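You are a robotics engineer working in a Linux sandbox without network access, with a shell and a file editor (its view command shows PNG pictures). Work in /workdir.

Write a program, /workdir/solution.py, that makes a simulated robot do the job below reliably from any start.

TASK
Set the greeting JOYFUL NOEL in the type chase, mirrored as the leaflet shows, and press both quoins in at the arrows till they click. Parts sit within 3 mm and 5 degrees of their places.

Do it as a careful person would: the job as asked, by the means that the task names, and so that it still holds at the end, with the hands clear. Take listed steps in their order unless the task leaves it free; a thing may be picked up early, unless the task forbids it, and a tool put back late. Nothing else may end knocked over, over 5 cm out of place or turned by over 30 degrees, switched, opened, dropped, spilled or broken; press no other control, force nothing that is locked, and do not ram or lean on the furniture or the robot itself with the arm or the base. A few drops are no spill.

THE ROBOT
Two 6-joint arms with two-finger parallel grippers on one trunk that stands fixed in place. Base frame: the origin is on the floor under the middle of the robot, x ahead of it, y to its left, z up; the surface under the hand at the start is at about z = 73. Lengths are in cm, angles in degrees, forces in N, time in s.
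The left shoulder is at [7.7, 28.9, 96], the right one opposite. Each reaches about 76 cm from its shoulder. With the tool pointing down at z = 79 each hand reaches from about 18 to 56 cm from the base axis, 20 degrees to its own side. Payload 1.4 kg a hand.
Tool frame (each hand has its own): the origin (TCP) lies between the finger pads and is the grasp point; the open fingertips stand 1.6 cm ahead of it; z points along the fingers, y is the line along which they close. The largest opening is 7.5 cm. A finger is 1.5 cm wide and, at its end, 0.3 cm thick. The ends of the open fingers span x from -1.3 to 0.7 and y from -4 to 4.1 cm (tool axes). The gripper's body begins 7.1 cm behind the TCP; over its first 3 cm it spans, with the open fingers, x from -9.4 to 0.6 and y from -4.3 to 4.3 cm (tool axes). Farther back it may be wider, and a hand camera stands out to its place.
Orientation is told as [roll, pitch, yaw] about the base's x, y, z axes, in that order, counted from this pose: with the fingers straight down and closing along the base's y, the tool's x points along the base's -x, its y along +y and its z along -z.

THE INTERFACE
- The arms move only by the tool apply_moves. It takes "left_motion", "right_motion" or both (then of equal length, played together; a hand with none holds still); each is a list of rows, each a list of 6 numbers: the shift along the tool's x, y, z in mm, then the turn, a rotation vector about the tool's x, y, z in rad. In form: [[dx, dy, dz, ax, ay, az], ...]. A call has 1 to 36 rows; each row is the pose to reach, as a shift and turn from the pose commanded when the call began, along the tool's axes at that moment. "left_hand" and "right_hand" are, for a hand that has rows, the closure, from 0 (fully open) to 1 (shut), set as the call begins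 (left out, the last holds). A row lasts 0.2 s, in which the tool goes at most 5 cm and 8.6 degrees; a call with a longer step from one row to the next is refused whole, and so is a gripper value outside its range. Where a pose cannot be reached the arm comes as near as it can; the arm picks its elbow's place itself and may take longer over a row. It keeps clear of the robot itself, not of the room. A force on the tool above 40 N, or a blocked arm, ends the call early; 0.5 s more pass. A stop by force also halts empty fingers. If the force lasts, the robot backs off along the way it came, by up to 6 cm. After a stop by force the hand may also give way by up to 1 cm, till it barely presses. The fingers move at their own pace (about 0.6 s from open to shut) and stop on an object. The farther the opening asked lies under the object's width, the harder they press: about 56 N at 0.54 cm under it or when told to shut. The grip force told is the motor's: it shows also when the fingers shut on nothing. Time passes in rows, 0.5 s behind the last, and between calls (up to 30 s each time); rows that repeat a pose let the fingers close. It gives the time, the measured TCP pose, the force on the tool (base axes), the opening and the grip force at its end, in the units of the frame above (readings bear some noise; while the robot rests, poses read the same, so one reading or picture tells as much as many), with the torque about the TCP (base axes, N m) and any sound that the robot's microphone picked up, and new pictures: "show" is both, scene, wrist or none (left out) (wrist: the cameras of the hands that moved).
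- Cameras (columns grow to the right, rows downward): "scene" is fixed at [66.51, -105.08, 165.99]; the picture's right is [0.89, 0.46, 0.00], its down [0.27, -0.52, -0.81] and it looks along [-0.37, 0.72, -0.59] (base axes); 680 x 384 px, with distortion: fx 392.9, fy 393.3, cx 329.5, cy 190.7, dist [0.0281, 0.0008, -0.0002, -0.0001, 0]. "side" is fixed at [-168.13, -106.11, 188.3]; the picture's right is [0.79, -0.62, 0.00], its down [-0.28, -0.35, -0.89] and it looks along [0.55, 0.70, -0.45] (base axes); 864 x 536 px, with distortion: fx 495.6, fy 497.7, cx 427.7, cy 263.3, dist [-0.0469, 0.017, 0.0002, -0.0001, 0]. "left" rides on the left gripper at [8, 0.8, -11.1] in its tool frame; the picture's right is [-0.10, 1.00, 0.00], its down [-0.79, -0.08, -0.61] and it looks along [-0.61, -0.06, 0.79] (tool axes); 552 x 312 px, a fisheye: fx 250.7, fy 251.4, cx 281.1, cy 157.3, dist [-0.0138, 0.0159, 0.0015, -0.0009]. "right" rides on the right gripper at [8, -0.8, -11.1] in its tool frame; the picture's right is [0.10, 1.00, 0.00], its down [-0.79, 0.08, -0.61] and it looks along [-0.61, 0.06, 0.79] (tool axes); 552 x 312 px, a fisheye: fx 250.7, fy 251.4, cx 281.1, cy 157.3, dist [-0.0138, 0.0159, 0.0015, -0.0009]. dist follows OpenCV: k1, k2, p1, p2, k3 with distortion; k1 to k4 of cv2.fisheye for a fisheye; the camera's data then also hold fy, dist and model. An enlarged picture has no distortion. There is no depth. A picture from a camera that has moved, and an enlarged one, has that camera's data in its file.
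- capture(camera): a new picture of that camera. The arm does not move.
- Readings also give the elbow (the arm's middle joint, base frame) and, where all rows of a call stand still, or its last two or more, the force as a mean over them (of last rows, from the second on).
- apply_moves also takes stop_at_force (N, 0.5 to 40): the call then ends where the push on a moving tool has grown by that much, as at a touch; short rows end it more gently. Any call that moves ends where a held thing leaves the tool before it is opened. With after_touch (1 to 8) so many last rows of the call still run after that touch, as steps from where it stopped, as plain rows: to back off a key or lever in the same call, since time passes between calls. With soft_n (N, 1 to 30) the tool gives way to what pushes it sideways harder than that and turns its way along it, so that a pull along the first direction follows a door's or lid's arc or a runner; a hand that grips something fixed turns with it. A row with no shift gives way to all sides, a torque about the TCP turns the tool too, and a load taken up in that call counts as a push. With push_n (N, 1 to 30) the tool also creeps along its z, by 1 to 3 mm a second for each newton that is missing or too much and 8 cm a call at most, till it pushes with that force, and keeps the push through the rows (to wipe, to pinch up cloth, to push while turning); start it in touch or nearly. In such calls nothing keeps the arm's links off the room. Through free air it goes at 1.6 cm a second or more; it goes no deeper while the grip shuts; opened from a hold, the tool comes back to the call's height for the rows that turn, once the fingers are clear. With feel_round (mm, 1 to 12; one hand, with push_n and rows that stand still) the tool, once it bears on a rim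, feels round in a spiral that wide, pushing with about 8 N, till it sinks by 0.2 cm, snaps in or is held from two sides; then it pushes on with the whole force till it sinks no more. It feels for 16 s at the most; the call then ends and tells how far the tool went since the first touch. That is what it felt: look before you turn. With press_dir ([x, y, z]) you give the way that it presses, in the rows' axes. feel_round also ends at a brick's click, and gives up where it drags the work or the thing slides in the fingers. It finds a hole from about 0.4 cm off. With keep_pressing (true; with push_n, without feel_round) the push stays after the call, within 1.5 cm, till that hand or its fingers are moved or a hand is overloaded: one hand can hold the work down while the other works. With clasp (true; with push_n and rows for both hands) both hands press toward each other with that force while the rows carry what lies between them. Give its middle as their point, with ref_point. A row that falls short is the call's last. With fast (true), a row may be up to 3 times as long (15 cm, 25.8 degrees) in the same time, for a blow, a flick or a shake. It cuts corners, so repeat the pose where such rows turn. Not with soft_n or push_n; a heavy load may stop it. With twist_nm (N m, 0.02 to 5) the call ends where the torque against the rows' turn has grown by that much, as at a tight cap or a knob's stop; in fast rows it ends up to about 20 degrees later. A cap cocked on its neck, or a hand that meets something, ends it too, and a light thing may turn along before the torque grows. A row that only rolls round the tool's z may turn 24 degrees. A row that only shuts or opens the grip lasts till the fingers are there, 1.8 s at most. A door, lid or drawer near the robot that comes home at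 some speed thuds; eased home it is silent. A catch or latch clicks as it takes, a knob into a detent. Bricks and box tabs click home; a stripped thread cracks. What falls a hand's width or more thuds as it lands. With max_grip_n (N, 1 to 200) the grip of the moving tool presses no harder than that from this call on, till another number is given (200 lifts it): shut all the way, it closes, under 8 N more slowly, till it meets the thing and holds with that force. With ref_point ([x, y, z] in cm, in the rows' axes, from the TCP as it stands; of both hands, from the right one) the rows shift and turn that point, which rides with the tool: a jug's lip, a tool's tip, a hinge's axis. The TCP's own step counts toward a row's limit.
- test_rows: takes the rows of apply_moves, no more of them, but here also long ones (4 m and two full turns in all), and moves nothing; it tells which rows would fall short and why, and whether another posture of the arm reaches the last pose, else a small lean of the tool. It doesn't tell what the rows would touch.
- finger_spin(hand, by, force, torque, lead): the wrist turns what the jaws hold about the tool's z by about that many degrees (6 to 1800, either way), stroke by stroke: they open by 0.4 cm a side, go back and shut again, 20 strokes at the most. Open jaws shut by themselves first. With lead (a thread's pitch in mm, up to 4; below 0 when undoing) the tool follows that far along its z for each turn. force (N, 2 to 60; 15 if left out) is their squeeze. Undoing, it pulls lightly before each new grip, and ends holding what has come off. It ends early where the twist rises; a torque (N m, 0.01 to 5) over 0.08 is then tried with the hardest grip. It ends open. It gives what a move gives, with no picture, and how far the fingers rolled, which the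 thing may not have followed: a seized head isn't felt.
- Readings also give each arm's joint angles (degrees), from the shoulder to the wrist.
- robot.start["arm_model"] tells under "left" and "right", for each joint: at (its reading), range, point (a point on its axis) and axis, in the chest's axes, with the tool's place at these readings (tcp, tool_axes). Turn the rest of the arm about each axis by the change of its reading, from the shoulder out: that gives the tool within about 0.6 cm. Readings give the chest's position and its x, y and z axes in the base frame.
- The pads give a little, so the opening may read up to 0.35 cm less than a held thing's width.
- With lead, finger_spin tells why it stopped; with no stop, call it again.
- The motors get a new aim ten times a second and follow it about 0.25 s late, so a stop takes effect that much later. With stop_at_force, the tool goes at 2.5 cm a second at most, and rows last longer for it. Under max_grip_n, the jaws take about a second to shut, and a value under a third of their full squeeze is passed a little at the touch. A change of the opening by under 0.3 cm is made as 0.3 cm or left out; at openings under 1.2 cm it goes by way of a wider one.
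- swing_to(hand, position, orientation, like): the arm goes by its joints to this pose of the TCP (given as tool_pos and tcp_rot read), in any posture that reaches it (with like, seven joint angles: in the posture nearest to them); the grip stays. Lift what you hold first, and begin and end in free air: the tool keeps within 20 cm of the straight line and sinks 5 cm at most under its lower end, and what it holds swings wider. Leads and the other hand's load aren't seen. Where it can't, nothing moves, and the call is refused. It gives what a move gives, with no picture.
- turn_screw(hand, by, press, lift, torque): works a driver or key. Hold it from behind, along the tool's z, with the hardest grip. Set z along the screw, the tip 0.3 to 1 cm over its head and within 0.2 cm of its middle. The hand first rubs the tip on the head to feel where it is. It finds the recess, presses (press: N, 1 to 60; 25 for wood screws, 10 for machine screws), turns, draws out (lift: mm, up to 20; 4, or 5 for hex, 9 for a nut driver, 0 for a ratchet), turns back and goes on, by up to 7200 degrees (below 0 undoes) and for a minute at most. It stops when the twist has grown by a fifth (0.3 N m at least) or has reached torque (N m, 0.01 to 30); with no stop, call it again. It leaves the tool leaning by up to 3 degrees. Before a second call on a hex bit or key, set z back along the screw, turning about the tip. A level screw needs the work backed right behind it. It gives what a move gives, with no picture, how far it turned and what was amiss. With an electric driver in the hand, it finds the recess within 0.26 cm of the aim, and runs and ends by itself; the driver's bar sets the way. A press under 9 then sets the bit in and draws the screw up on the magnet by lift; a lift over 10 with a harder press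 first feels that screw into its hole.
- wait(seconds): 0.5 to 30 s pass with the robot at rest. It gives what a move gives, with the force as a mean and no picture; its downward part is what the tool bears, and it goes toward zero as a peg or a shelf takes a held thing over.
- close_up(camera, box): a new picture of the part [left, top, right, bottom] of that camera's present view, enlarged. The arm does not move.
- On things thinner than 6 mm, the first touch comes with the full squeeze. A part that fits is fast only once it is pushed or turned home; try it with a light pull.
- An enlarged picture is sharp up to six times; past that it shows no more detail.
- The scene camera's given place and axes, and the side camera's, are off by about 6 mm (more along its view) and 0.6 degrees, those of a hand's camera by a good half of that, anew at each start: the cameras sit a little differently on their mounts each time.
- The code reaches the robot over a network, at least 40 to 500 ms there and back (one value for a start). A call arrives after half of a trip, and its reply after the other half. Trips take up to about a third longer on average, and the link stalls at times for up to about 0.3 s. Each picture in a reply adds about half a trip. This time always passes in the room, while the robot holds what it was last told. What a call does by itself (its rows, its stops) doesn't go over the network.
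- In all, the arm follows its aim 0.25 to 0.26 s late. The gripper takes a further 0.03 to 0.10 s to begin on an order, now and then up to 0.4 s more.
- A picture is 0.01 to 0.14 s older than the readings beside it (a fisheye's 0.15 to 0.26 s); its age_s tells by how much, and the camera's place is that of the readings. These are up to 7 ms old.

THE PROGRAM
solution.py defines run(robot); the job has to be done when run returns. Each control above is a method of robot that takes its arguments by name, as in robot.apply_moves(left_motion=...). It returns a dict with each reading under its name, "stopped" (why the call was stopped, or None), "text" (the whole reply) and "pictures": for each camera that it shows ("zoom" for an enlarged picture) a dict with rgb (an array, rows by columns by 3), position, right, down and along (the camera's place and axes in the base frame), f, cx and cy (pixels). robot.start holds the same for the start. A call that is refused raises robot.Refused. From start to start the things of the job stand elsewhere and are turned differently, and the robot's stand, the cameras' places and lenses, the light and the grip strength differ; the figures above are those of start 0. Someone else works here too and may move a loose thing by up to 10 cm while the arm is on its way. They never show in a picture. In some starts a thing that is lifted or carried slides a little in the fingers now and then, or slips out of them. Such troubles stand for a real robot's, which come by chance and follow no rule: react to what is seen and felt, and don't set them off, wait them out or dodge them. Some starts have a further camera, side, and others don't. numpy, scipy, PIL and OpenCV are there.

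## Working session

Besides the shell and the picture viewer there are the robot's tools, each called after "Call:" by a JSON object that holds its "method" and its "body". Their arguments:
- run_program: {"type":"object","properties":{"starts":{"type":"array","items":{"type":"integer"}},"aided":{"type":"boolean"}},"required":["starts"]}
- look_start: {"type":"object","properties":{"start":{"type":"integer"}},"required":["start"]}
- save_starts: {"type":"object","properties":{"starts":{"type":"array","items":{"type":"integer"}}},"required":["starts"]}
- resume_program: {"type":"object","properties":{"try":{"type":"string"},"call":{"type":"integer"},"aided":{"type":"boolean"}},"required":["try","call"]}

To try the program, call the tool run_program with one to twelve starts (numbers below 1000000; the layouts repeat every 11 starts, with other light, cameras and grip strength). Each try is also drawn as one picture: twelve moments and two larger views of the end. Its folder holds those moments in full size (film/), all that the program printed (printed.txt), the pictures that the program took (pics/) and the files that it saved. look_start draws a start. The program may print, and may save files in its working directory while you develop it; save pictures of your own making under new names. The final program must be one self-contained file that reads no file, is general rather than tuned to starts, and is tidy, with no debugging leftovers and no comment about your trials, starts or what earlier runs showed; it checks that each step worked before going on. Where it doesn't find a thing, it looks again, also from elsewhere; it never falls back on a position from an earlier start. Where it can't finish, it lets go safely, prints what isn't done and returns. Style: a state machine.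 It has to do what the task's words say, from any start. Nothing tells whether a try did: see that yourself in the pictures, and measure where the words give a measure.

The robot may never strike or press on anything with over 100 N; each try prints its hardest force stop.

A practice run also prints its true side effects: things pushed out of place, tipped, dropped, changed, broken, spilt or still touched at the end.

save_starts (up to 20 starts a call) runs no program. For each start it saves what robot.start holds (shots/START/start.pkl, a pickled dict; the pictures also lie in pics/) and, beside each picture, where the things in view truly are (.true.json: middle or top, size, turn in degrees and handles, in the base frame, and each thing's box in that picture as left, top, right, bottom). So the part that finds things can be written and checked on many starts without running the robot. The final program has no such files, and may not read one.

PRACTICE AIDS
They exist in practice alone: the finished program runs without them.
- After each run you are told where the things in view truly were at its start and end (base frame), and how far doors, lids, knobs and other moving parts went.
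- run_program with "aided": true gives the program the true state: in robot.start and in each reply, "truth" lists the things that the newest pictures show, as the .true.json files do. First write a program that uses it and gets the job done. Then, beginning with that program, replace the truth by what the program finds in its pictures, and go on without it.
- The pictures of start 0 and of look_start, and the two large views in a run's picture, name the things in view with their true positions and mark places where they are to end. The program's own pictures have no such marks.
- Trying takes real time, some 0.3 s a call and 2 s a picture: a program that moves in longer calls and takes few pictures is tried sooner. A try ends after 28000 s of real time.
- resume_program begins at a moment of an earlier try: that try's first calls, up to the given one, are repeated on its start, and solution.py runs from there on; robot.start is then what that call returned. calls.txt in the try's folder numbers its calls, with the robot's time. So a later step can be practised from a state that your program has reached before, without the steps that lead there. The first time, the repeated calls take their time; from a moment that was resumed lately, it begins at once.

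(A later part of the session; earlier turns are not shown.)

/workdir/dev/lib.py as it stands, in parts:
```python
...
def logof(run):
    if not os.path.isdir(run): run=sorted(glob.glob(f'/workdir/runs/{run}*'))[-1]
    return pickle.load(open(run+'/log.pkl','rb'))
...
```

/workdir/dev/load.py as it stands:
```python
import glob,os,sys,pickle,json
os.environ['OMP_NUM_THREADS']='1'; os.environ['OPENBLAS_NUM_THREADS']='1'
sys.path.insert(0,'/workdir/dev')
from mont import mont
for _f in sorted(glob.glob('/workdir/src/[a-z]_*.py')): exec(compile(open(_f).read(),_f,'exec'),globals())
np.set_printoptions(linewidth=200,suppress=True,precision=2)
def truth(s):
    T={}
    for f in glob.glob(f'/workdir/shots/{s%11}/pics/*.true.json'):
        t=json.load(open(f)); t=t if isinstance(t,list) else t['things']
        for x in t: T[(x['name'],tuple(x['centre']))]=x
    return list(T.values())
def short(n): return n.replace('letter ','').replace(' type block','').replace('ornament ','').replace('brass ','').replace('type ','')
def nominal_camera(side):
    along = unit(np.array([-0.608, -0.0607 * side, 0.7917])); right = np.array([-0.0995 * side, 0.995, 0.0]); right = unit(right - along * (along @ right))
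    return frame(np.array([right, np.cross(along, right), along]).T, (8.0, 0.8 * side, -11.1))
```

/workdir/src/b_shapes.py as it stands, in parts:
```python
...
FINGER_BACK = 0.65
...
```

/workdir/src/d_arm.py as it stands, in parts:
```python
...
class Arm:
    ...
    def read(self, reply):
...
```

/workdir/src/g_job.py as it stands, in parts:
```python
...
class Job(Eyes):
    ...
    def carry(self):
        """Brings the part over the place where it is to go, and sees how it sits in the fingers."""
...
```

Call:
{"method": "run_program", "body": {"starts": [10010,20021,30032,40043,50054,60065,70076,80087,90098,100109,110120]}}

```text
start 10010: the program ran to its end; ended at 1122 s after 514 calls; force stops 0; side effects: none; picture: runs/034_start10010/film.png
truly, at the start (base frame, cm): letter j type block middle [55.9, 11.5, 75.1], turned 15.0 degrees; letter o type block middle [66.3, -7.5, 75.1], turned -19.0 degrees; letter y type block middle [44.9, 13.9, 75.1], turned -12.0 degrees; letter f type block middle [39.0, -23.2, 74.9], turned -116.0 degrees; letter u type block middle [52.2, -22.5, 75.1], turned -54.0 degrees; letter l type block middle [65.5, 16.6, 75.1], turned 4.0 degrees; star type block middle [64.1, -22.3, 75.1], turned -122.0 degrees; letter n type block middle [38.8, 8.2, 74.8], turned 98.0 degrees; letter o type block middle [65.5, 1.5, 75.1], turned 7.0 degrees; letter e type block middle [43.9, 0.2, 75.1], turned 120.0 degrees; letter l type block middle [44.6, -30.1, 75.1], turned 0.0 degrees; star type block middle [42.3, -5.4, 75.1], turned -138.0 degrees; ornament rule middle [56.7, 24.5, 75.1], turned -22.0 degrees; brass quoin middle [58.1, -27.9, 74.7], turned 53.0 degrees; brass quoin middle [65.3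, -34.1, 74.7], turned -22.0 degrees; type chase middle [54.7, -7.0, 74.7], turned -90.0 degrees
truly, at the end (base frame, cm): letter j type block middle [58.4, -12.5, 75.6], turned -90.0 degrees; letter o type block middle [58.4, -9.9, 75.6], turned 90.0 degrees; letter y type block middle [58.4, -7.3, 75.6], turned -90.0 degrees; letter f type block middle [58.4, -4.8, 75.6], turned -90.0 degrees; letter u type block middle [58.4, -2.2, 75.6], turned -90.0 degrees; letter l type block middle [51.1, -2.2, 75.6], turned -90.0 degrees; star type block middle [51.1, -12.5, 75.6], turned -90.0 degrees; letter n type block middle [51.1, -9.9, 75.6], turned 90.0 degrees; letter o type block middle [51.1, -7.3, 75.6], turned 90.0 degrees; letter e type block middle [51.1, -4.8, 75.6], turned -90.0 degrees; letter l type block middle [58.4, 0.4, 75.6], turned -90.0 degrees; star type block middle [51.1, 0.4, 75.6], turned -90.0 degrees; ornament rule middle [54.7, -6.9, 75.6], turned -90.0 degrees; brass quoin middle [58.4, -14.8, 75.7], turned -91.0 degrees; brass quoin middle [51.1, -14.8, 75.7], turned -90.0 degrees
The forme is set and locked.

start 20021: the program ran to its end; ended at 1359 s after 656 calls; force stops 1, the hardest at 54 N; side effects: none; picture: runs/034_start20021/film.png
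truly, at the start (base frame, cm): letter j type block middle [39.0, 3.8, 74.9], turned -52.0 degrees; letter o type block middle [45.1, -10.5, 75.1], turned -178.0 degrees; letter y type block middle [46.9, 21.1, 75.1], turned -87.0 degrees; letter f type block middle [54.6, -22.7, 75.1], turned -29.0 degrees; letter u type block middle [46.1, -21.9, 75.1], turned 65.0 degrees; letter l type block middle [42.0, 12.5, 75.1], turned -62.0 degrees; star type block middle [38.4, -28.4, 74.6], turned 0.0 degrees; letter n type block middle [42.1, -2.4, 75.1], turned -118.0 degrees; letter o type block middle [62.1, -35.7, 74.7], turned 28.0 degrees; letter e type block middle [43.6, 31.2, 74.7], turned 163.0 degrees; letter l type block middle [63.2, -22.0, 75.1], turned -108.0 degrees; star type block middle [69.8, 24.2, 75.1], turned -110.0 degrees; ornament rule middle [57.8, 27.2, 75.1], turned -64.0 degrees; brass quoin middle [66.6, -9.9, 74.7], turned -162.0 degrees; brass quoin middle [66.4, -27.9, 74.7], turned 109.0 degrees; type chase middle [54.7, -2.0, 74.7], turned -90.0 degrees
truly, at the end (base frame, cm): letter j type block middle [58.4, -7.5, 75.6], turned -90.0 degrees; letter o type block middle [51.1, -2.3, 75.6], turned -90.0 degrees; letter y type block middle [58.4, -2.3, 75.6], turned -90.0 degrees; letter f type block middle [58.4, 0.3, 75.6], turned -90.0 degrees; letter u type block middle [58.4, 2.8, 75.6], turned -90.0 degrees; letter l type block middle [58.4, 5.4, 75.6], turned -90.0 degrees; star type block middle [51.0, -7.5, 75.6], turned -90.0 degrees; letter n type block middle [51.0, -4.9, 75.6], turned -90.0 degrees; letter o type block middle [58.3, -4.9, 75.6], turned 90.0 degrees; letter e type block middle [51.1, 0.3, 75.6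], turned -90.0 degrees; letter l type block middle [51.1, 2.9, 75.6], turned -90.0 degrees; star type block middle [51.1, 5.5, 75.6], turned -90.0 degrees; ornament rule middle [54.6, -2.0, 75.6], turned -90.0 degrees; brass quoin middle [58.3, -9.8, 75.7], turned -90.0 degrees; brass quoin middle [51.0, -9.8, 75.6], turned -91.0 degrees
The forme is set and locked.

start 30032: the program ran to its end; ended at 1094 s after 585 calls; force stops 0; side effects: none; picture: runs/034_start30032/film.png
truly, at the start (base frame, cm): letter j type block middle [39.2, 12.8, 75.0], turned 122.0 degrees; letter o type block middle [47.7, -27.2, 75.1], turned -140.0 degrees; letter y type block middle [41.5, 6.2, 75.1], turned 162.0 degrees; letter f type block middle [55.4, -32.9, 75.1], turned 160.0 degrees; letter u type block middle [49.2, -15.7, 75.1], turned 124.0 degrees; letter l type block middle [65.6, 22.9, 75.1], turned 167.0 degrees; star type block middle [38.6, -13.8, 74.8], turned -119.0 degrees; letter n type block middle [39.8, 27.4, 75.1], turned 48.0 degrees; letter o type block middle [66.5, -26.1, 75.1], turned -100.0 degrees; letter e type block middle [52.4, 11.7, 75.1], turned 115.0 degrees; letter l type block middle [36.9, -1.5, 74.3], turned 179.0 degrees; star type block middle [46.7, 21.3, 75.1], turned -96.0 degrees; ornament rule middle [65.3, 9.8, 75.1], turned -90.0 degrees; brass quoin middle [64.1, -16.5, 74.7], turned -90.0 degrees; brass quoin middle [64.1, -31.9, 74.7], turned 118.0 degrees; type chase middle [54.7, -2.0, 74.7], turned -90.0 degrees
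truly, at the end (base frame, cm): letter j type block middle [58.4, -7.5, 75.6], turned -90.0 degrees; letter o type block middle [58.3, -4.9, 75.6], turned -90.0 degrees; letter y type block middle [58.4, -2.4, 75.6], turned -90.0 degrees; letter f type block middle [58.4, 0.2, 75.6], turned -90.0 degrees; letter u type block middle [58.4, 2.8, 75.6], turned -90.0 degrees; letter l type block middle [51.0, 2.8, 75.6], turned -90.0 degrees; star type block middle [51.1, -7.5, 75.6], turned -90.0 degrees; letter n type block middle [51.1, -4.9, 75.6], turned 90.0 degrees; letter o type block middle [51.1, -2.4, 75.6], turned -90.0 degrees; letter e type block middle [51.1, 0.2, 75.6], turned -90.0 degrees; letter l type block middle [58.4, 5.4, 75.6], turned -90.0 degrees; star type block middle [51.1, 5.4, 75.6], turned -90.0 degrees; ornament rule middle [54.7, -2.0, 75.6], turned -90.0 degrees; brass quoin middle [58.4, -9.8, 75.7], turned -90.0 degrees; brass quoin middle [51.1, -9.8, 75.7], turned -90.0 degrees
The forme is set and locked.

start 40043: the program ran to its end; ended at 1407 s after 710 calls; force stops 0; side effects: none; picture: runs/034_start40043/film.png
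truly, at the start (base frame, cm): letter j type block middle [47.1, 23.8, 75.1], turned -82.0 degrees; letter o type block middle [49.0, -18.9, 75.1], turned 30.0 degrees; letter y type block middle [43.0, 11.4, 75.1], turned -9.0 degrees; letter f type block middle [48.6, -25.1, 75.1], turned -71.0 degrees; letter u type block middle [66.2, -2.9, 75.1], turned 36.0 degrees; letter l type block middle [65.1, 26.8, 75.1], turned -176.0 degrees; star type block middle [43.3, -8.2, 75.1], turned -43.0 degrees; letter n type block middle [40.0, 30.4, 75.1], turned 111.0 degrees; letter o type block middle [41.9, -25.1, 75.1], turned 48.0 degrees; letter e type block middle [43.0, 3.2, 75.1], turned -31.0 degrees; letter l type block middle [58.5, -27.8, 75.1], turned 104.0 degrees; star type block middle [47.6, 35.8, 74.9], turned 168.0 degrees; ornament rule middle [60.7, 25.5, 75.1], turned -90.0 degrees; brass quoin middle [66.0, -13.6, 74.7], turned 58.0 degrees; brass quoin middle [64.0, -27.5, 74.7], turned 170.0 degrees; type chase middle [54.7, 3.0, 74.7], turned -90.0 degrees
truly, at the end (base frame, cm): letter j type block middle [58.4, -2.5, 75.6], turned -90.0 degrees; letter o type block middle [58.4, 0.1, 75.6], turned 90.0 degrees; letter y type block middle [58.4, 2.7, 75.6], turned -90.0 degrees; letter f type block middle [58.4, 5.3, 75.6], turned -90.0 degrees; letter u type block middle [58.4, 7.9, 75.6], turned -90.0 degrees; letter l type block middle [51.1, 7.9, 75.6], turned -90.0 degrees; star type block middle [51.1, 10.5, 75.6], turned -90.0 degrees; letter n type block middle [51.1, 0.1, 75.6], turned 90.0 degrees; letter o type block middle [51.1, 2.7, 75.6], turned 90.0 degrees; letter e type block middle [51.1, 5.3, 75.6], turned -90.0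 degrees; letter l type block middle [58.4, 10.5, 75.6], turned -90.0 degrees; star type block middle [51.1, -2.5, 75.6], turned -90.0 degrees; ornament rule middle [54.7, 3.1, 75.6], turned -90.0 degrees; brass quoin middle [58.4, -4.8, 75.7], turned -90.0 degrees; brass quoin middle [51.1, -4.8, 75.7], turned -90.0 degrees
The forme is set and locked.

start 50054: the program ran to its end; ended at 1718 s after 790 calls; force stops 1, the hardest at 48 N; side effects: none; picture: runs/034_start50054/film.png
truly, at the start (base frame, cm): letter j type block middle [51.0, 32.7, 74.3], turned 95.0 degrees; letter o type block middle [41.3, -14.1, 75.1], turned 90.0 degrees; letter y type block middle [43.0, 15.4, 75.1], turned 73.0 degrees; letter f type block middle [66.0, -21.4, 75.1], turned -157.0 degrees; letter u type block middle [38.9, -25.1, 74.9], turned -125.0 degrees; letter l type block middle [65.7, -4.8, 75.1], turned -144.0 degrees; star type block middle [55.4, -15.2, 75.1], turned -96.0 degrees; letter n type block middle [49.1, 23.1, 75.1], turned -56.0 degrees; letter o type block middle [43.1, -31.4, 75.1], turned 127.0 degrees; letter e type block middle [55.2, 13.0, 75.1], turned 23.0 degrees; letter l type block middle [39.9, -2.1, 75.1], turned -21.0 degrees; star type block middle [43.9, 4.4, 75.1], turned -40.0 degrees; ornament rule middle [60.7, 20.5, 75.1], turned -90.0 degrees; brass quoin middle [57.8, -23.0, 74.7], turned 148.0 degrees; brass quoin middle [58.1, -33.6, 74.7], turned -74.0 degrees
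truly, at the end (base frame, cm): letter j type block middle [58.4, -7.5, 75.6], turned -90.0 degrees; letter o type block middle [58.4, -4.9, 75.6], turned 90.0 degrees; letter y type block middle [58.3, -2.3, 75.6], turned -90.0 degrees; letter f type block middle [58.4, 0.3, 75.6], turned -90.0 degrees; letter u type block middle [58.3, 2.9, 75.6], turned -90.0 degrees; letter l type block middle [51.0, 2.9, 75.6], turned -90.0 degrees; star type block middle [51.1, -7.5, 75.6], turned -90.0 degrees; letter n type block middle [51.1, -4.9, 75.6], turned -90.0 degrees; letter o type block middle [51.1, -2.3, 75.6], turned 90.0 degrees; letter e type block middle [51.1, 0.3, 75.6], turned -90.0 degrees; letter l type block middle [58.3, 5.5, 75.6], turned -90.0 degrees; star type block middle [51.1, 5.5, 75.6], turned -90.0 degrees; ornament rule middle [54.6, -1.9, 75.6], turned -90.0 degrees; brass quoin middle [51.0, -9.8, 75.7], turned -90.0 degrees; brass quoin middle [58.3, -9.8, 75.7], turned 91.0 degrees
The forme is set and locked.

start 60065: the program ran to its end; ended at 1152 s after 534 calls; force stops 0; side effects: none; picture: runs/034_start60065/film.png
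truly, at the start (base frame, cm): letter j type block middle [40.6, 14.1, 75.1], turned -154.0 degrees; letter o type block middle [40.8, -29.2, 75.1], turned -5.0 degrees; letter y type block middle [41.9, -1.0, 75.1], turned -34.0 degrees; letter f type block middle [39.9, -13.0, 75.1], turned 58.0 degrees; letter u type block middle [67.2, -29.4, 75.1], turned -4.0 degrees; letter l type block middle [41.6, -21.5, 75.1], turned 82.0 degrees; star type block middle [55.6, -36.2, 75.1], turned -77.0 degrees; letter n type block middle [40.4, 22.1, 75.1], turned -177.0 degrees; letter o type block middle [40.2, -36.7, 75.1], turned -96.0 degrees; letter e type block middle [42.8, 5.8, 75.1], turned 13.0 degrees; letter l type block middle [67.5, -36.5, 75.1], turned 148.0 degrees; star type block middle [52.2, 23.1, 75.1], turned -86.0 degrees; ornament rule middle [62.6, 13.5, 75.1], turned 62.0 degrees; brass quoin middle [65.0, -21.7, 74.7], turned 165.0 degrees; brass quoin middle [60.6, -39.8, 74.4], turned -90.0 degrees
truly, at the end (base frame, cm): letter j type block middle [58.4, -12.5, 75.6], turned -90.0 degrees; letter o type block middle [51.1, -7.4, 75.6], turned 90.0 degrees; letter y type block middle [58.4, -7.4, 75.6], turned -90.0 degrees; letter f type block middle [58.4, -4.8, 75.6], turned -90.0 degrees; letter u type block middle [58.4, -2.2, 75.6], turned -90.0 degrees; letter l type block middle [51.1, -2.2, 75.6], turned -90.0 degrees; star type block middle [51.1, -12.5, 75.6], turned -90.0 degrees; letter n type block middle [51.1, -9.9, 75.6], turned -90.0 degrees; letter o type block middle [58.4, -9.9, 75.6], turned -90.0 degrees; letter e type block middle [51.1, -4.8, 75.6], turned -90.0 degrees; letter l type block middle [58.4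, 0.4, 75.6], turned -90.0 degrees; star type block middle [51.1, 0.4, 75.6], turned -90.0 degrees; ornament rule middle [54.7, -6.9, 75.6], turned 90.0 degrees; brass quoin middle [58.4, -14.8, 75.7], turned -91.0 degrees; brass quoin middle [51.1, -14.8, 75.7], turned -90.0 degrees
The forme is set and locked.

start 70076: the program ran to its end; ended at 1383 s after 710 calls; force stops 1, the hardest at 40 N; side effects: none; picture: runs/034_start70076/film.png
truly, at the start (base frame, cm): letter j type block middle [65.8, 32.1, 75.1], turned 34.0 degrees; letter o type block middle [42.0, -7.3, 75.1], turned -60.0 degrees; letter y type block middle [65.9, 0.4, 75.1], turned 53.0 degrees; letter f type block middle [36.9, 2.4, 74.3], turned -11.0 degrees; letter u type block middle [43.0, 9.3, 75.1], turned -83.0 degrees; letter l type block middle [55.2, 26.3, 75.1], turned -117.0 degrees; star type block middle [46.2, -26.9, 75.1], turned -114.0 degrees; letter n type block middle [65.3, 6.2, 75.1], turned -92.0 degrees; letter o type block middle [56.6, -30.2, 74.7], turned 152.0 degrees; letter e type block middle [36.4, 29.7, 74.3], turned -18.0 degrees; letter l type block middle [38.6, -12.6, 74.7], turned 93.0 degrees; star type block middle [64.8, 23.6, 75.1], turned 80.0 degrees; ornament rule middle [50.4, 34.9, 75.1], turned 6.0 degrees; brass quoin middle [66.9, -18.5, 74.7], turned 139.0 degrees; brass quoin middle [64.2, -25.5, 74.7], turned -145.0 degrees; type chase middle [54.7, 3.0, 74.7], turned -90.0 degrees
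truly, at the end (base frame, cm): letter j type block middle [58.4, -2.5, 75.6], turned -90.0 degrees; letter o type block middle [51.1, 2.6, 75.6], turned -90.0 degrees; letter y type block middle [58.5, 2.6, 75.6], turned -90.0 degrees; letter f type block middle [58.4, 5.2, 75.6], turned -90.0 degrees; letter u type block middle [58.4, 7.8, 75.6], turned -90.0 degrees; letter l type block middle [58.4, 10.4, 75.6], turned -90.0 degrees; star type block middle [51.1, 10.4, 75.6], turned -90.0 degrees; letter n type block middle [51.2, 0.0, 75.6], turned -90.0 degrees; letter o type block middle [58.4, 0.1, 75.6], turned 90.0 degrees; letter e type block middle [51.1, 5.2, 75.6], turned -90.0 degrees; letter l type block middle [51.1, 7.8, 75.6], turned -90.0 degrees; star type block middle [51.2, -2.6, 75.6], turned -90.0 degrees; ornament rule middle [54.7, 3.0, 75.6], turned -89.0 degrees; brass quoin middle [51.2, -4.9, 75.7], turned -90.0 degrees; brass quoin middle [58.5, -4.8, 75.7], turned -90.0 degrees
The forme is set and locked.

start 80087: the program ran to its end; ended at 1428 s after 638 calls; force stops 0; side effects: none; picture: runs/034_start80087/film.png
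truly, at the start (base frame, cm): letter j type block middle [44.9, 41.6, 74.7], turned 38.0 degrees; letter o type block middle [41.5, -25.2, 74.7], turned -130.0 degrees; letter y type block middle [36.8, 20.3, 74.3], turned 153.0 degrees; letter f type block middle [39.8, 6.2, 75.1], turned 71.0 degrees; letter u type block middle [58.3, -25.9, 74.5], turned 75.0 degrees; letter l type block middle [56.2, 27.2, 75.1], turned -36.0 degrees; star type block middle [65.3, -25.1, 74.8], turned -30.0 degrees; letter n type block middle [54.0, 21.4, 75.1], turned 104.0 degrees; letter o type block middle [65.6, 4.7, 75.1], turned 61.0 degrees; letter e type block middle [46.2, 28.4, 75.1], turned 154.0 degrees; letter l type block middle [42.9, -17.0, 75.1], turned -162.0 degrees; star type block middle [53.3, 39.0, 75.1], turned 83.0 degrees; ornament rule middle [65.0, 38.1, 75.1], turned 125.0 degrees; brass quoin middle [61.8, -8.7, 74.7], turned 125.0 degrees; brass quoin middle [68.6, -19.0, 74.7], turned -17.0 degrees; type chase middle [54.7, 8.0, 74.7], turned -90.0 degrees
truly, at the end (base frame, cm): letter j type block middle [58.4, 2.5, 75.6], turned -90.0 degrees; letter o type block middle [58.4, 5.1, 75.6], turned -90.0 degrees; letter y type block middle [58.4, 7.6, 75.6], turned -90.0 degrees; letter f type block middle [58.4, 10.2, 75.6], turned -90.0 degrees; letter u type block middle [58.4, 12.8, 75.6], turned -90.0 degrees; letter l type block middle [58.4, 15.4, 75.6], turned -90.0 degrees; star type block middle [51.1, 2.5, 75.6], turned -90.0 degrees; letter n type block middle [51.1, 5.1, 75.6], turned 90.0 degrees; letter o type block middle [51.1, 7.7, 75.6], turned 90.0 degrees; letter e type block middle [51.1, 10.2, 75.6], turned -90.0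 degrees; letter l type block middle [51.1, 12.8, 75.6], turned -90.0 degrees; star type block middle [51.1, 15.4, 75.6], turned -90.0 degrees; ornament rule middle [54.7, 8.0, 75.6], turned 90.0 degrees; brass quoin middle [51.1, 0.2, 75.7], turned -90.0 degrees; brass quoin middle [58.4, 0.2, 75.7], turned -90.0 degrees
The forme is set and locked.

start 90098: the program ran to its end; ended at 1269 s after 592 calls; force stops 0; side effects: none; picture: runs/034_start90098/film.png
truly, at the start (base frame, cm): letter j type block middle [43.2, 29.1, 75.1], turned 150.0 degrees; letter o type block middle [39.0, -22.3, 74.9], turned -81.0 degrees; letter y type block middle [40.7, 34.6, 75.1], turned -95.0 degrees; letter f type block middle [67.9, -21.3, 75.1], turned -22.0 degrees; letter u type block middle [39.1, -14.8, 74.9], turned 70.0 degrees; letter l type block middle [49.0, 33.8, 75.1], turned 102.0 degrees; star type block middle [51.3, -25.0, 74.8], turned 28.0 degrees; letter n type block middle [45.1, 39.8, 75.1], turned -93.0 degrees; letter o type block middle [41.6, -1.2, 75.1], turned -104.0 degrees; letter e type block middle [38.6, 5.0, 74.7], turned 84.0 degrees; letter l type block middle [60.1, -24.7, 74.9], turned 130.0 degrees; star type block middle [66.0, 27.8, 75.1], turned 92.0 degrees; ornament rule middle [64.2, 36.1, 75.1], turned -18.0 degrees; brass quoin middle [66.2, -4.0, 74.7], turned 48.0 degrees; brass quoin middle [62.2, -13.8, 74.7], turned -64.0 degrees; type chase middle [54.7, 8.0, 74.7], turned -90.0 degrees
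truly, at the end (base frame, cm): letter j type block middle [58.4, 2.5, 75.6], turned -90.0 degrees; letter o type block middle [51.1, 7.7, 75.6], turned -90.0 degrees; letter y type block middle [58.3, 7.7, 75.6], turned -90.0 degrees; letter f type block middle [58.3, 10.3, 75.6], turned -90.0 degrees; letter u type block middle [58.3, 12.9, 75.6], turned -90.0 degrees; letter l type block middle [58.4, 15.4, 75.6], turned -90.0 degrees; star type block middle [51.0, 15.4, 75.6], turned -90.0 degrees; letter n type block middle [51.1, 5.1, 75.6], turned -90.0 degrees; letter o type block middle [58.3, 5.1, 75.6], turned -90.0 degrees; letter e type block middle [51.1, 10.3, 75.6], turned -90.0 degrees; letter l type block middle [51.1, 12.9, 75.6], turned -90.0 degrees; star type block middle [51.0, 2.5, 75.6], turned -90.0 degrees; ornament rule middle [54.8, 8.0, 75.6], turned -90.0 degrees; brass quoin middle [58.4, 0.2, 75.7], turned -89.0 degrees; brass quoin middle [51.1, 0.2, 75.7], turned 90.0 degrees
The forme is set and locked.

start 100109: the program ran to its end; ended at 1309 s after 628 calls; force stops 0; side effects: none; picture: runs/034_start100109/film.png
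truly, at the start (base frame, cm): letter j type block middle [45.1, 20.0, 75.1], turned 8.0 degrees; letter o type block middle [68.1, -28.0, 75.1], turned 15.0 degrees; letter y type block middle [55.4, 26.5, 75.1], turned -164.0 degrees; letter f type block middle [54.3, -26.5, 75.1], turned 151.0 degrees; letter u type block middle [66.3, 2.5, 75.1], turned -115.0 degrees; letter l type block middle [40.4, 29.4, 75.1], turned 10.0 degrees; star type block middle [42.6, -36.9, 74.3], turned -151.0 degrees; letter n type block middle [53.6, 15.4, 75.1], turned 30.0 degrees; letter o type block middle [39.0, -25.4, 74.9], turned -71.0 degrees; letter e type block middle [40.3, 7.5, 75.1], turned -166.0 degrees; letter l type block middle [44.0, 1.6, 75.1], turned 67.0 degrees; star type block middle [39.1, 20.5, 74.9], turned -149.0 degrees; ornament rule middle [62.4, 18.2, 75.1], turned 68.0 degrees; brass quoin middle [65.1, -11.2, 74.7], turned -25.0 degrees; brass quoin middle [67.8, -19.0, 74.7], turned 176.0 degrees; type chase middle [54.7, -2.0, 74.7], turned -90.0 degrees
truly, at the end (base frame, cm): letter j type block middle [58.4, -7.5, 75.6], turned -90.0 degrees; letter o type block middle [51.1, -2.4, 75.6], turned -90.0 degrees; letter y type block middle [58.4, -2.4, 75.6], turned -90.0 degrees; letter f type block middle [58.4, 0.2, 75.6], turned -90.0 degrees; letter u type block middle [58.4, 2.8, 75.6], turned -90.0 degrees; letter l type block middle [58.4, 5.4, 75.6], turned -90.0 degrees; star type block middle [51.1, -7.5, 75.6], turned -90.0 degrees; letter n type block middle [51.1, -5.0, 75.6], turned 90.0 degrees; letter o type block middle [58.4, -5.0, 75.6], turned -90.0 degrees; letter e type block middle [51.1, 0.2, 75.6], turned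 -90.0 degrees; letter l type block middle [51.0, 2.8, 75.6], turned -90.0 degrees; star type block middle [51.0, 5.4, 75.6], turned -90.0 degrees; ornament rule middle [54.7, -2.0, 75.6], turned -90.0 degrees; brass quoin middle [58.4, -9.8, 75.7], turned 91.0 degrees; brass quoin middle [51.1, -9.8, 75.7], turned -89.0 degrees
The forme is set and locked.

start 110120: the program ran to its end; ended at 1853 s after 875 calls; force stops 0; side effects: none; picture: runs/034_start110120/film.png
truly, at the start (base frame, cm): letter j type block middle [49.1, 14.5, 75.1], turned -120.0 degrees; letter o type block middle [48.0, -28.0, 75.1], turned -147.0 degrees; letter y type block middle [39.9, -5.6, 75.1], turned -13.0 degrees; letter f type block middle [60.9, -37.4, 75.1], turned -60.0 degrees; letter u type block middle [38.5, -24.8, 74.7], turned 105.0 degrees; letter l type block middle [42.6, 1.6, 75.1], turned -135.0 degrees; star type block middle [53.7, -25.3, 75.1], turned -123.0 degrees; letter n type block middle [45.9, 26.0, 74.8], turned 37.0 degrees; letter o type block middle [45.4, -34.1, 75.1], turned -4.0 degrees; letter e type block middle [52.0, 20.9, 75.1], turned 69.0 degrees; letter l type block middle [49.8, -39.7, 74.8], turned 174.0 degrees; star type block middle [55.3, 6.7, 75.1], turned 91.0 degrees; ornament rule middle [60.7, 15.5, 75.1], turned -90.0 degrees; brass quoin middle [62.0, -20.3, 74.7], turned -92.0 degrees; brass quoin middle [60.6, -29.5, 74.7], turned -170.0 degrees
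truly, at the end (base frame, cm): letter j type block middle [58.4, -12.6, 75.6], turned -90.0 degrees; letter o type block middle [58.4, -9.9, 75.6], turned -90.0 degrees; letter y type block middle [58.4, -7.3, 75.6], turned -90.0 degrees; letter f type block middle [58.4, -4.7, 75.6], turned -90.0 degrees; letter u type block middle [58.4, -2.1, 75.6], turned -90.0 degrees; letter l type block middle [51.1, -2.1, 75.6], turned -90.0 degrees; star type block middle [51.1, 0.4, 75.6], turned -90.0 degrees; letter n type block middle [51.1, -9.9, 75.6], turned 90.0 degrees; letter o type block middle [51.1, -7.3, 75.6], turned 90.0 degrees; letter e type block middle [51.1, -4.7, 75.6], turned -90.0 degrees; letter l type block middle [58.4, 0.5, 75.6], turned -90.0 degrees; star type block middle [51.1, -12.5, 75.6], turned -90.0 degrees; ornament rule middle [54.7, -6.9, 75.6], turned -90.0 degrees; brass quoin middle [58.4, -14.8, 75.7], turned -89.0 degrees; brass quoin middle [51.1, -14.8, 75.7], turned -90.0 degrees
The forme is set and locked.
```

```bash
cd /workdir; cp -r src src_bak7; python dev/sum.py 034
```

```text
034_start10010 17 picks; real 1217 s, 100 pictures, | chk |y|0.9 z0.1..0.9 lean2.0 | held#37:F s8(0,-1,6) q(1,1) held#94:quoin s8(-4,6,-1) held#96:quoin s12(4,-5,-0) q(1,0) FINISH#100:quoin
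034_start100109 25 picks; real 1388 s, 113 pictures, | chk |y|0.8 z-0.3..0.8 lean2.7 | LOST#39:F SEARCH#39['F'] q(1,2) E:3hops#85 q(1,1) FINISH#113:quoin
034_start110120 21 picks; real 1863 s, 185 pictures, | chk |y|13.1 z-0.0..2.0 lean1.9 | REJECT#61:quoin LOST#62:quoin SEARCH#62['quoin'] LOST#88:quoin SEARCH#88['quoin'] LOST#114:quoin SEARCH#114['quoin'] q(1,0) rule:7hops#136 LOST#172:star SEARCH#172['quoin'] LOST#175:star SEARCH#175['quoin'] LOST#178:star SEARCH#178['quoin'] q(1,0) FINISH#185:quoin
034_start20021 25 picks; real 1481 s, 119 pictures, | chk |y|0.8 z-0.2..1.2 lean2.1 | Y:2hops#45 q(1,3) INTERRUPTED stopped in row 7 (right interrupted: stopped in row 7 (right RECOVER#62:quoin q(-0,36) q(-1,36) q(-1,35) q(0,27) q(-0,28) REJECT#67:quoin LOST#74:quoin q(0,4) q(1,0) SOUND ['heard: pop'] FINISH#119:quoin
034_start30032 22 picks; real 1218 s, 106 pictures, | chk |y|0.9 z-0.2..0.9 lean2.3 | SEARCH#27['L'] q(1,5) q(1,1) FINISH#106:quoin
034_start40043 23 picks; real 1486 s, 118 pictures, | chk |y|1.5 z0.1..0.9 lean1.2 | Y:2hops#46 q(7,5) INTERRUPTED stopped in row 9 (right interrupted: stopped in row 9 (right RECOVER#60:quoin q(7,4) INTERRUPTED stopped in row 9 (right interrupted: stopped in row 9 (right RECOVER#61:quoin q(7,6) INTERRUPTED stopped in row 9 (left interrupted: stopped in row 9 (left RECOVER#62:quoin q(10,10) REJECT#63:quoin LOST#64:quoin SEARCH#64['quoin'] LOST#66:quoin q(1,4) INTERRUPTED stopped in row 9 (right interrupted: stopped in row 9 (right RECOVER#73:quoin q(-0,33) q(-0,34) q(-0,34) q(-0,1) q(1,1) FINISH#118:quoin
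034_start50054 28 picks; real 1718 s, 138 pictures, | chk |y|4.9 z-0.6..6.2 lean4.9 | held#53:J s6(2,-1,-6) q(1,0) INTERRUPTED stopped in row 8 (right interrupted: stopped in row 8 (right RECOVER#63:quoin q(-0,36) q(0,35) q(0,5) q(-1,35) q(0,24) REJECT#68:quoin held#73:quoin s12(2,2,9) LOST#76:quoin held#83:quoin s11(3,-4,-7) q(0,1) held#89:rule s3(2,-1,3) rule:2hops#90 PRESS#91:rule REJECT#92:rule q(2,1) q(0,1) q(0,35) q(1,35) q(0,27) q(1,2) REJECT#133:quoin q(1,0) FINISH#138:quoin
034_start60065 19 picks; real 1259 s, 97 pictures,  | chk |y|1.1 z0.1..0.8 lean2.2 | q(0,1) q(1,0) FINISH#97:quoin
034_start70076 30 picks; real 1585 s, 128 pictures, | chk |y|2.5 z-0.5..1.8 lean1.7 | SEARCH#26['F','E'] LOST#44:Y q(11,6) REJECT#68:quoin held#73:quoin s-4(-1,0,-5) q(3,12) INTERRUPTED stopped in row 7 (right interrupted: stopped in row 7 (right RECOVER#75:quoin held#89:E s8(0,-1,-4) held#103:N s7(-7,-4,0) LOST#114:star q(11,6) REJECT#121:quoin held#126:quoin s1(-1,2,-4) quoin:6hops#127 q(2,2) FINISH#128:quoin
034_start80087 21 picks; real 1431 s, 119 pictures, | chk |y|1.1 z-0.7..1.5 lean5.3 | SEARCH#27['star'] q(0,1) PRESS#84:rule q(1,22) q(1,2) FINISH#119:quoin
034_start90098 22 picks; real 1348 s, 108 pictures, | chk |y|1.1 z-0.3..0.7 lean2.6 | F:2hops#40 q(1,0) O:2hops#84 held#98:quoin s-4(-1,1,-4) REJECT#102:quoin LOST#103:quoin q(0,1) FINISH#108:quoin
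```

```bash
cd /workdir; f(){ awk -v a="$2" -v b="$3" '$0~a{p=1} p{print} p&&$0~b{exit}' runs/034_start$1/trace.txt | grep -v "learn\|  way\|track\|  grip" | cut -c1-${4:-200}; }; echo 20021; grep -n "INSERT.*quoin" runs/034_start20021/trace.txt | cut -c1-60; f 20021 "INSERT.*quoin" "REJECT" 330; tail -22 runs/034_start20021/trace.txt | grep -v "learn\|track" | cut -c1-200
```

```text
20021
135:INSERT t615 #61 quoin(3.66,-7.81,2.55|90 t0) (3.7,-7.8,2
211:INSERT t842 #81 quoin(3.66,-7.81,2.30|90 t0) (3.6,-7.6,2
365:INSERT t1322 #118 quoin(-3.66,-7.81,1.80|90 t0) (-3.7,-7
INSERT t615 #61 quoin(3.66,-7.81,2.55|90 t0) (3.7,-7.8,2.2 y90 p54 r0) cost 0.9
   settle 3 [-0.16 -1.04 -1.67 -0.1   0.25 -0.05] droop [ 0.06 -0.54  0.68 -0.51 -0.15 -0.07]
   slide [ 0.27 -1.94  4.1   0.11  0.04 -0.18] part z 2.46
CHECK t626 #61 
   CHECK quoin [ 0.    1.43  0.75 -0.2  -2.56] lean 2.6
PRESS t631 #62 
   INTERRUPTED stopped in row 7 (right hand): the force on the tool passed its limit at 54 N (the readings are from after the stop); the commanded pose is now the measured one open 0.0 (3.9,-9.8,2.0 y-1 p24 r-3) [21. 64. 53. 40. 11. 17.] right joints allow a turn about the tool's z of: [100.0, -140.0] | stops so far: 1, the hard
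   interrupted: stopped in row 7 (right hand): the force on the tool passed its limit at 54 N (the readings are from after the stop); the commanded pose is now the measured one
RECOVER t643 #62 
CHECK t644 #62 
   CHECK quoin [ 0.   -1.2  -0.22 35.74 -0.37] lean 35.7
NUDGE t648 #63 
CHECK t656 #63 
   CHECK quoin [ 0.   -1.03 -0.78 35.55  0.09] lean 35.5
NUDGE t659 #64 
CHECK t668 #64 
   CHECK quoin [ 0.   -0.85 -0.84 35.22  0.02] lean 35.2
NUDGE t671 #65 
CHECK t680 #65 
   CHECK quoin [ 0.   -1.91  0.2  26.9  -0.04] lean 26.9
NUDGE t683 #66 
CHECK t691 #66 
   CHECK quoin [ 0.   -1.66 -0.13 28.13  0.06] lean 28.1
REJECT t694 #67 
TAKE t1292 #115 quoin(-21.68,3.98,-0.10|-135 t90) right 2.2 (-21.9,3.7,-0.1 y45 p50 r0) open 6.0
   grip 0.00 -> 3.71 57.7
CARRY t1312 #116 
   held #117 quoin s12.6 [ 0.67  0.27 -0.53 -0.2  -0.66  0.38]
INSERT t1322 #118 quoin(-3.66,-7.81,1.80|90 t0) (-3.7,-7.7,2.2 y-90 p-41 r0) cost 0.2
   way 2 (-3.7,-7.7,3.7 y-90 p-41 r0)
   settle 3 [-1.54  0.98 -0.87 -0.24  0.02  0.17] droop [ 0.   -0.4   0.28 -0.39 -0.33  0.1 ]
   slide [ 0.25 -1.58  5.98 -0.16 -0.56 -0.01] part z 1.90
   grip 4.30 -> 4.31 0.1
CHECK t1333 #118 
   CHECK quoin [ 0.    0.45  0.74 -0.41 -0.22] lean 0.5
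PRESS t1339 #119 
   SOUND ['heard: snap']
   SOUND ['heard: pop']
   SOUND ['heard: snap']
CHECK t1354 #119 
ACCEPT t1354 #119 
FINISH t1354 #119 
END real 1481 s, 119 pictures, 415 moves
```

```bash
cd /workdir; cat > dev/pr2.py <<'E'
exec(open('/workdir/dev/lib.py').read())
def att(T): return 'y%.0f p%.0f' % (np.degrees(np.arctan2(-T[0, 1], T[1, 1])), np.degrees(np.arctan2(-T[2, 0], -T[2, 2])))
def low(T):
    P=carry(T,[(FINGER_BACK,0,1.6),(-.55,0,1.6)]); return P[P[:,2].argmin()]
for r in sorted(sum([glob.glob(f'runs/{a}*') for a in sys.argv[1:]],[])):
    L=[e for e in logof(r)['log'] if e['kind']=='move']
    for st,g in itertools.groupby(L,key=lambda e:e['state']):
        g=list(g)
        if st=='press':
            ks=[i for i,e in enumerate(g) if len(e['aims'])==9 and i>1 and low(e['tcp'])[2]<3.2]
            if not ks or low(g[ks[0]-1]['tcp'])[1]>-6: continue
            k=ks[0]; s=''
            for e in g[k:]:
                h=[l[7:] for l in e['text'].splitlines() if l.startswith('heard')]
                if low(e['tcp'])[2]<3.6: s+=' > %.2f,%.2f(%.0f,%.0f,%.0f)%s'%(*low(e['tcp'])[1:],*e['force'],''.join(h))
            print(r[14:],'%.0f'%g[0]['t'],g[k]['arm'][0],att(g[k-1]['tcp']),low(g[k-1]['tcp']),s)
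E
python dev/pr2.py 034
```

```text
10010 604 r y-0 p20 [ 3.81 -7.91  3.16]  > -7.93,2.85(1,0,12) > -8.01,2.57(1,0,19)snap > -7.89,3.07(2,0,1)
10010 1103 r y0 p5 [-4.04 -7.89  3.12]  > -7.94,2.89(-1,-1,12) > -7.94,2.70(0,-0,18)snap > -7.93,3.13(-1,0,0)
100109 684 r y-0 p30 [ 3.82 -7.9   3.12]  > -7.99,2.90(0,0,14) > -8.12,2.60(-3,-2,19)snap > -7.89,3.00(-1,1,-0)
100109 1292 r y-0 p15 [-3.86 -7.98  3.1 ]  > -8.14,2.91(-1,-0,13) > -8.14,2.77(-1,-1,18)snap > -7.88,3.03(-1,-1,-1)
110120 1124 r y0 p21 [ 3.85 -7.91  3.2 ]  > -7.94,2.82(-1,-1,12) > -7.87,2.60(1,1,18)snap > -7.98,3.20(4,2,2)
110120 1836 r y-0 p5 [-4.15 -7.91  3.25]  > -8.03,3.01(0,-1,14) > -8.07,2.80(2,-0,18)snap > -7.89,3.22(2,1,1)
20021 634 r y-0 p25 [ 3.59 -7.99  3.12]  > -8.11,2.78(-1,0,12) > -9.84,1.75(0,0,-0)
20021 860 r y0 p36 [ 3.85 -7.9   3.06]  > -8.03,2.70(2,2,12) > -8.05,2.33(0,0,18)snap > -7.83,2.99(2,1,1)
20021 1342 r y-0 p10 [-3.89 -7.84  3.19]  > -7.87,2.94(1,-1,13) > -7.89,2.73(-1,-1,19)snap > -7.83,3.18(-2,-2,0)pop
30032 608 r y-0 p25 [ 3.81 -8.    3.13]  > -8.07,2.84(1,-0,12) > -8.20,2.56(0,-0,18)snap > -8.01,3.04(-1,-0,0)
30032 1078 r y0 p10 [-3.88 -7.95  3.14]  > -7.99,2.93(-2,-1,12) > -8.05,2.76(-0,-0,17)snap > -7.95,3.05(-0,-1,1)
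40043 597 r y-0 p35 [ 3.62 -7.83  3.53]  > -7.69,3.19(-3,-2,14) > -7.99,3.01(-0,-1,19) > -8.02,2.47(-1,0,25) > -8.14,2.00(1,0,32) > -7.64,3.58(-5,-4,1)
40043 621 r y0 p29 [ 3.26 -8.31  3.22]  > -8.21,3.04(-2,-0,18) > -8.50,2.52(-2,-1,25) > -8.68,2.08(1,0,31) > -8.24,3.53(-5,-4,-0)
40043 649 l y-0 p40 [ 3.34 -7.72  3.46]  > -7.97,2.82(-0,-1,11) > -8.00,2.43(0,-1,18) > -8.02,1.88(-1,1,24) > -8.50,3.56(-6,4,0)
40043 810 r y0 p46 [ 4.03 -7.86  3.14]  > -7.61,2.65(0,0,11) > -7.35,1.51(1,2,15) > -7.42,1.07(1,0,22) > -6.95,1.93(1,1,1)
40043 867 r y-0 p30 [ 3.85 -8.11  3.05]  > -8.08,2.77(0,-0,12) > -8.44,2.59(-3,-2,20)snap > -8.30,3.04(-1,0,0)
40043 1390 r y-0 p20 [-3.58 -7.83  3.15]  > -8.02,2.93(-3,-2,12) > -8.10,2.76(-1,-0,17)snap > -7.91,3.16(5,3,0)
50054 681 r y0 p26 [ 3.9  -7.82  3.1 ]  > -7.76,2.60(2,1,12) > -9.62,1.73(2,1,-1)
50054 725 r y-0 p20 [ 3.82 -8.29  3.02]  > -9.19,1.31(2,-1,11) > -9.16,1.02(2,-1,15) > -9.17,0.76(1,-1,20) > -9.19,0.34(2,-1,27) > -9.26,-0.31(0,-1,29) > -8.71,3.24(-2,-1,-1)
50054 961 r y-0 p20 [ 3.89 -8.    3.07]  > -7.88,2.64(1,1,12) > -7.84,2.26(1,1,18)snap > -8.03,3.31(-3,-0,0)
50054 1554 r y0 p5 [-4.22 -7.94  3.14]  > -8.17,2.77(-2,-1,11) > -9.23,1.23(-0,-2,14) > -9.26,1.04(1,-1,21) > -9.31,0.71(1,-0,27) > -9.37,0.19(-0,-2,30) > -8.59,2.72(3,1,-1)
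50054 1582 r y-0 p5 [-4.04 -8.14  3.02]  > -9.28,1.43(-5,-4,7) > -9.26,1.22(2,-0,14) > -9.27,1.05(3,-0,21) > -9.31,0.75(-0,-1,26) > -9.41,0.17(0,-1,30) > -8.97,2.28(-1,0,-0)
50054 1695 r y-0 p5 [-4.12 -7.97  3.14]  > -8.06,2.81(-2,-0,10) > -8.05,2.58(2,-0,18) > -8.08,2.29(-3,-1,23)snap > -7.94,3.12(-3,-1,1)
60065 626 r y-0 p20 [ 3.83 -7.9   3.07]  > -7.69,2.72(2,-0,12) > -7.72,2.39(1,-0,18)snap > -7.78,3.05(-3,-1,0)
60065 1131 r y-0 p5 [-4.11 -7.89  3.1 ]  > -7.87,2.82(-2,-0,11) > -7.72,2.63(-2,-1,18) > -7.79,2.35(1,-0,24)snap > -7.88,3.09(2,1,1)
70076 707 r y0 p30 [ 3.43 -7.92  3.44]  > -8.03,3.09(1,0,13) > -8.07,3.07(-2,-1,-0)
70076 1367 r y0 p15 [-3.67 -7.98  3.13]  > -8.22,2.88(1,1,14) > -8.19,2.61(0,2,20)snap > -7.95,3.16(6,4,-1)
80087 834 l y-0 p35 [ 3.88 -8.24  3.15]  > -8.34,2.63(1,-1,12) > -8.26,2.23(1,0,18)snap > -8.02,3.23(1,-2,-1)
80087 1408 r y-0 p25 [-3.64 -7.93  3.05]  > -7.88,2.83(1,0,13) > -8.08,2.69(-0,-0,20)snap > -8.05,3.13(0,2,-0)
90098 626 r y-0 p36 [ 3.87 -7.81  3.07]  > -8.06,2.52(-1,-2,12) > -8.06,2.17(1,-0,19)snap > -7.83,2.98(-5,-4,1)
90098 1250 r y-0 p20 [-3.59 -7.94  3.07]  > -7.99,2.74(-1,-1,11) > -8.01,2.41(-1,-1,18)snap > -7.96,3.03(-0,-1,0)
```

```bash
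cd /workdir; python dev/pr2.py 025 026 028 | sed 's/([-0-9]*,\([-0-9]*\),/(\1,/g' | cut -c1-170
```

```text
(no output)
```

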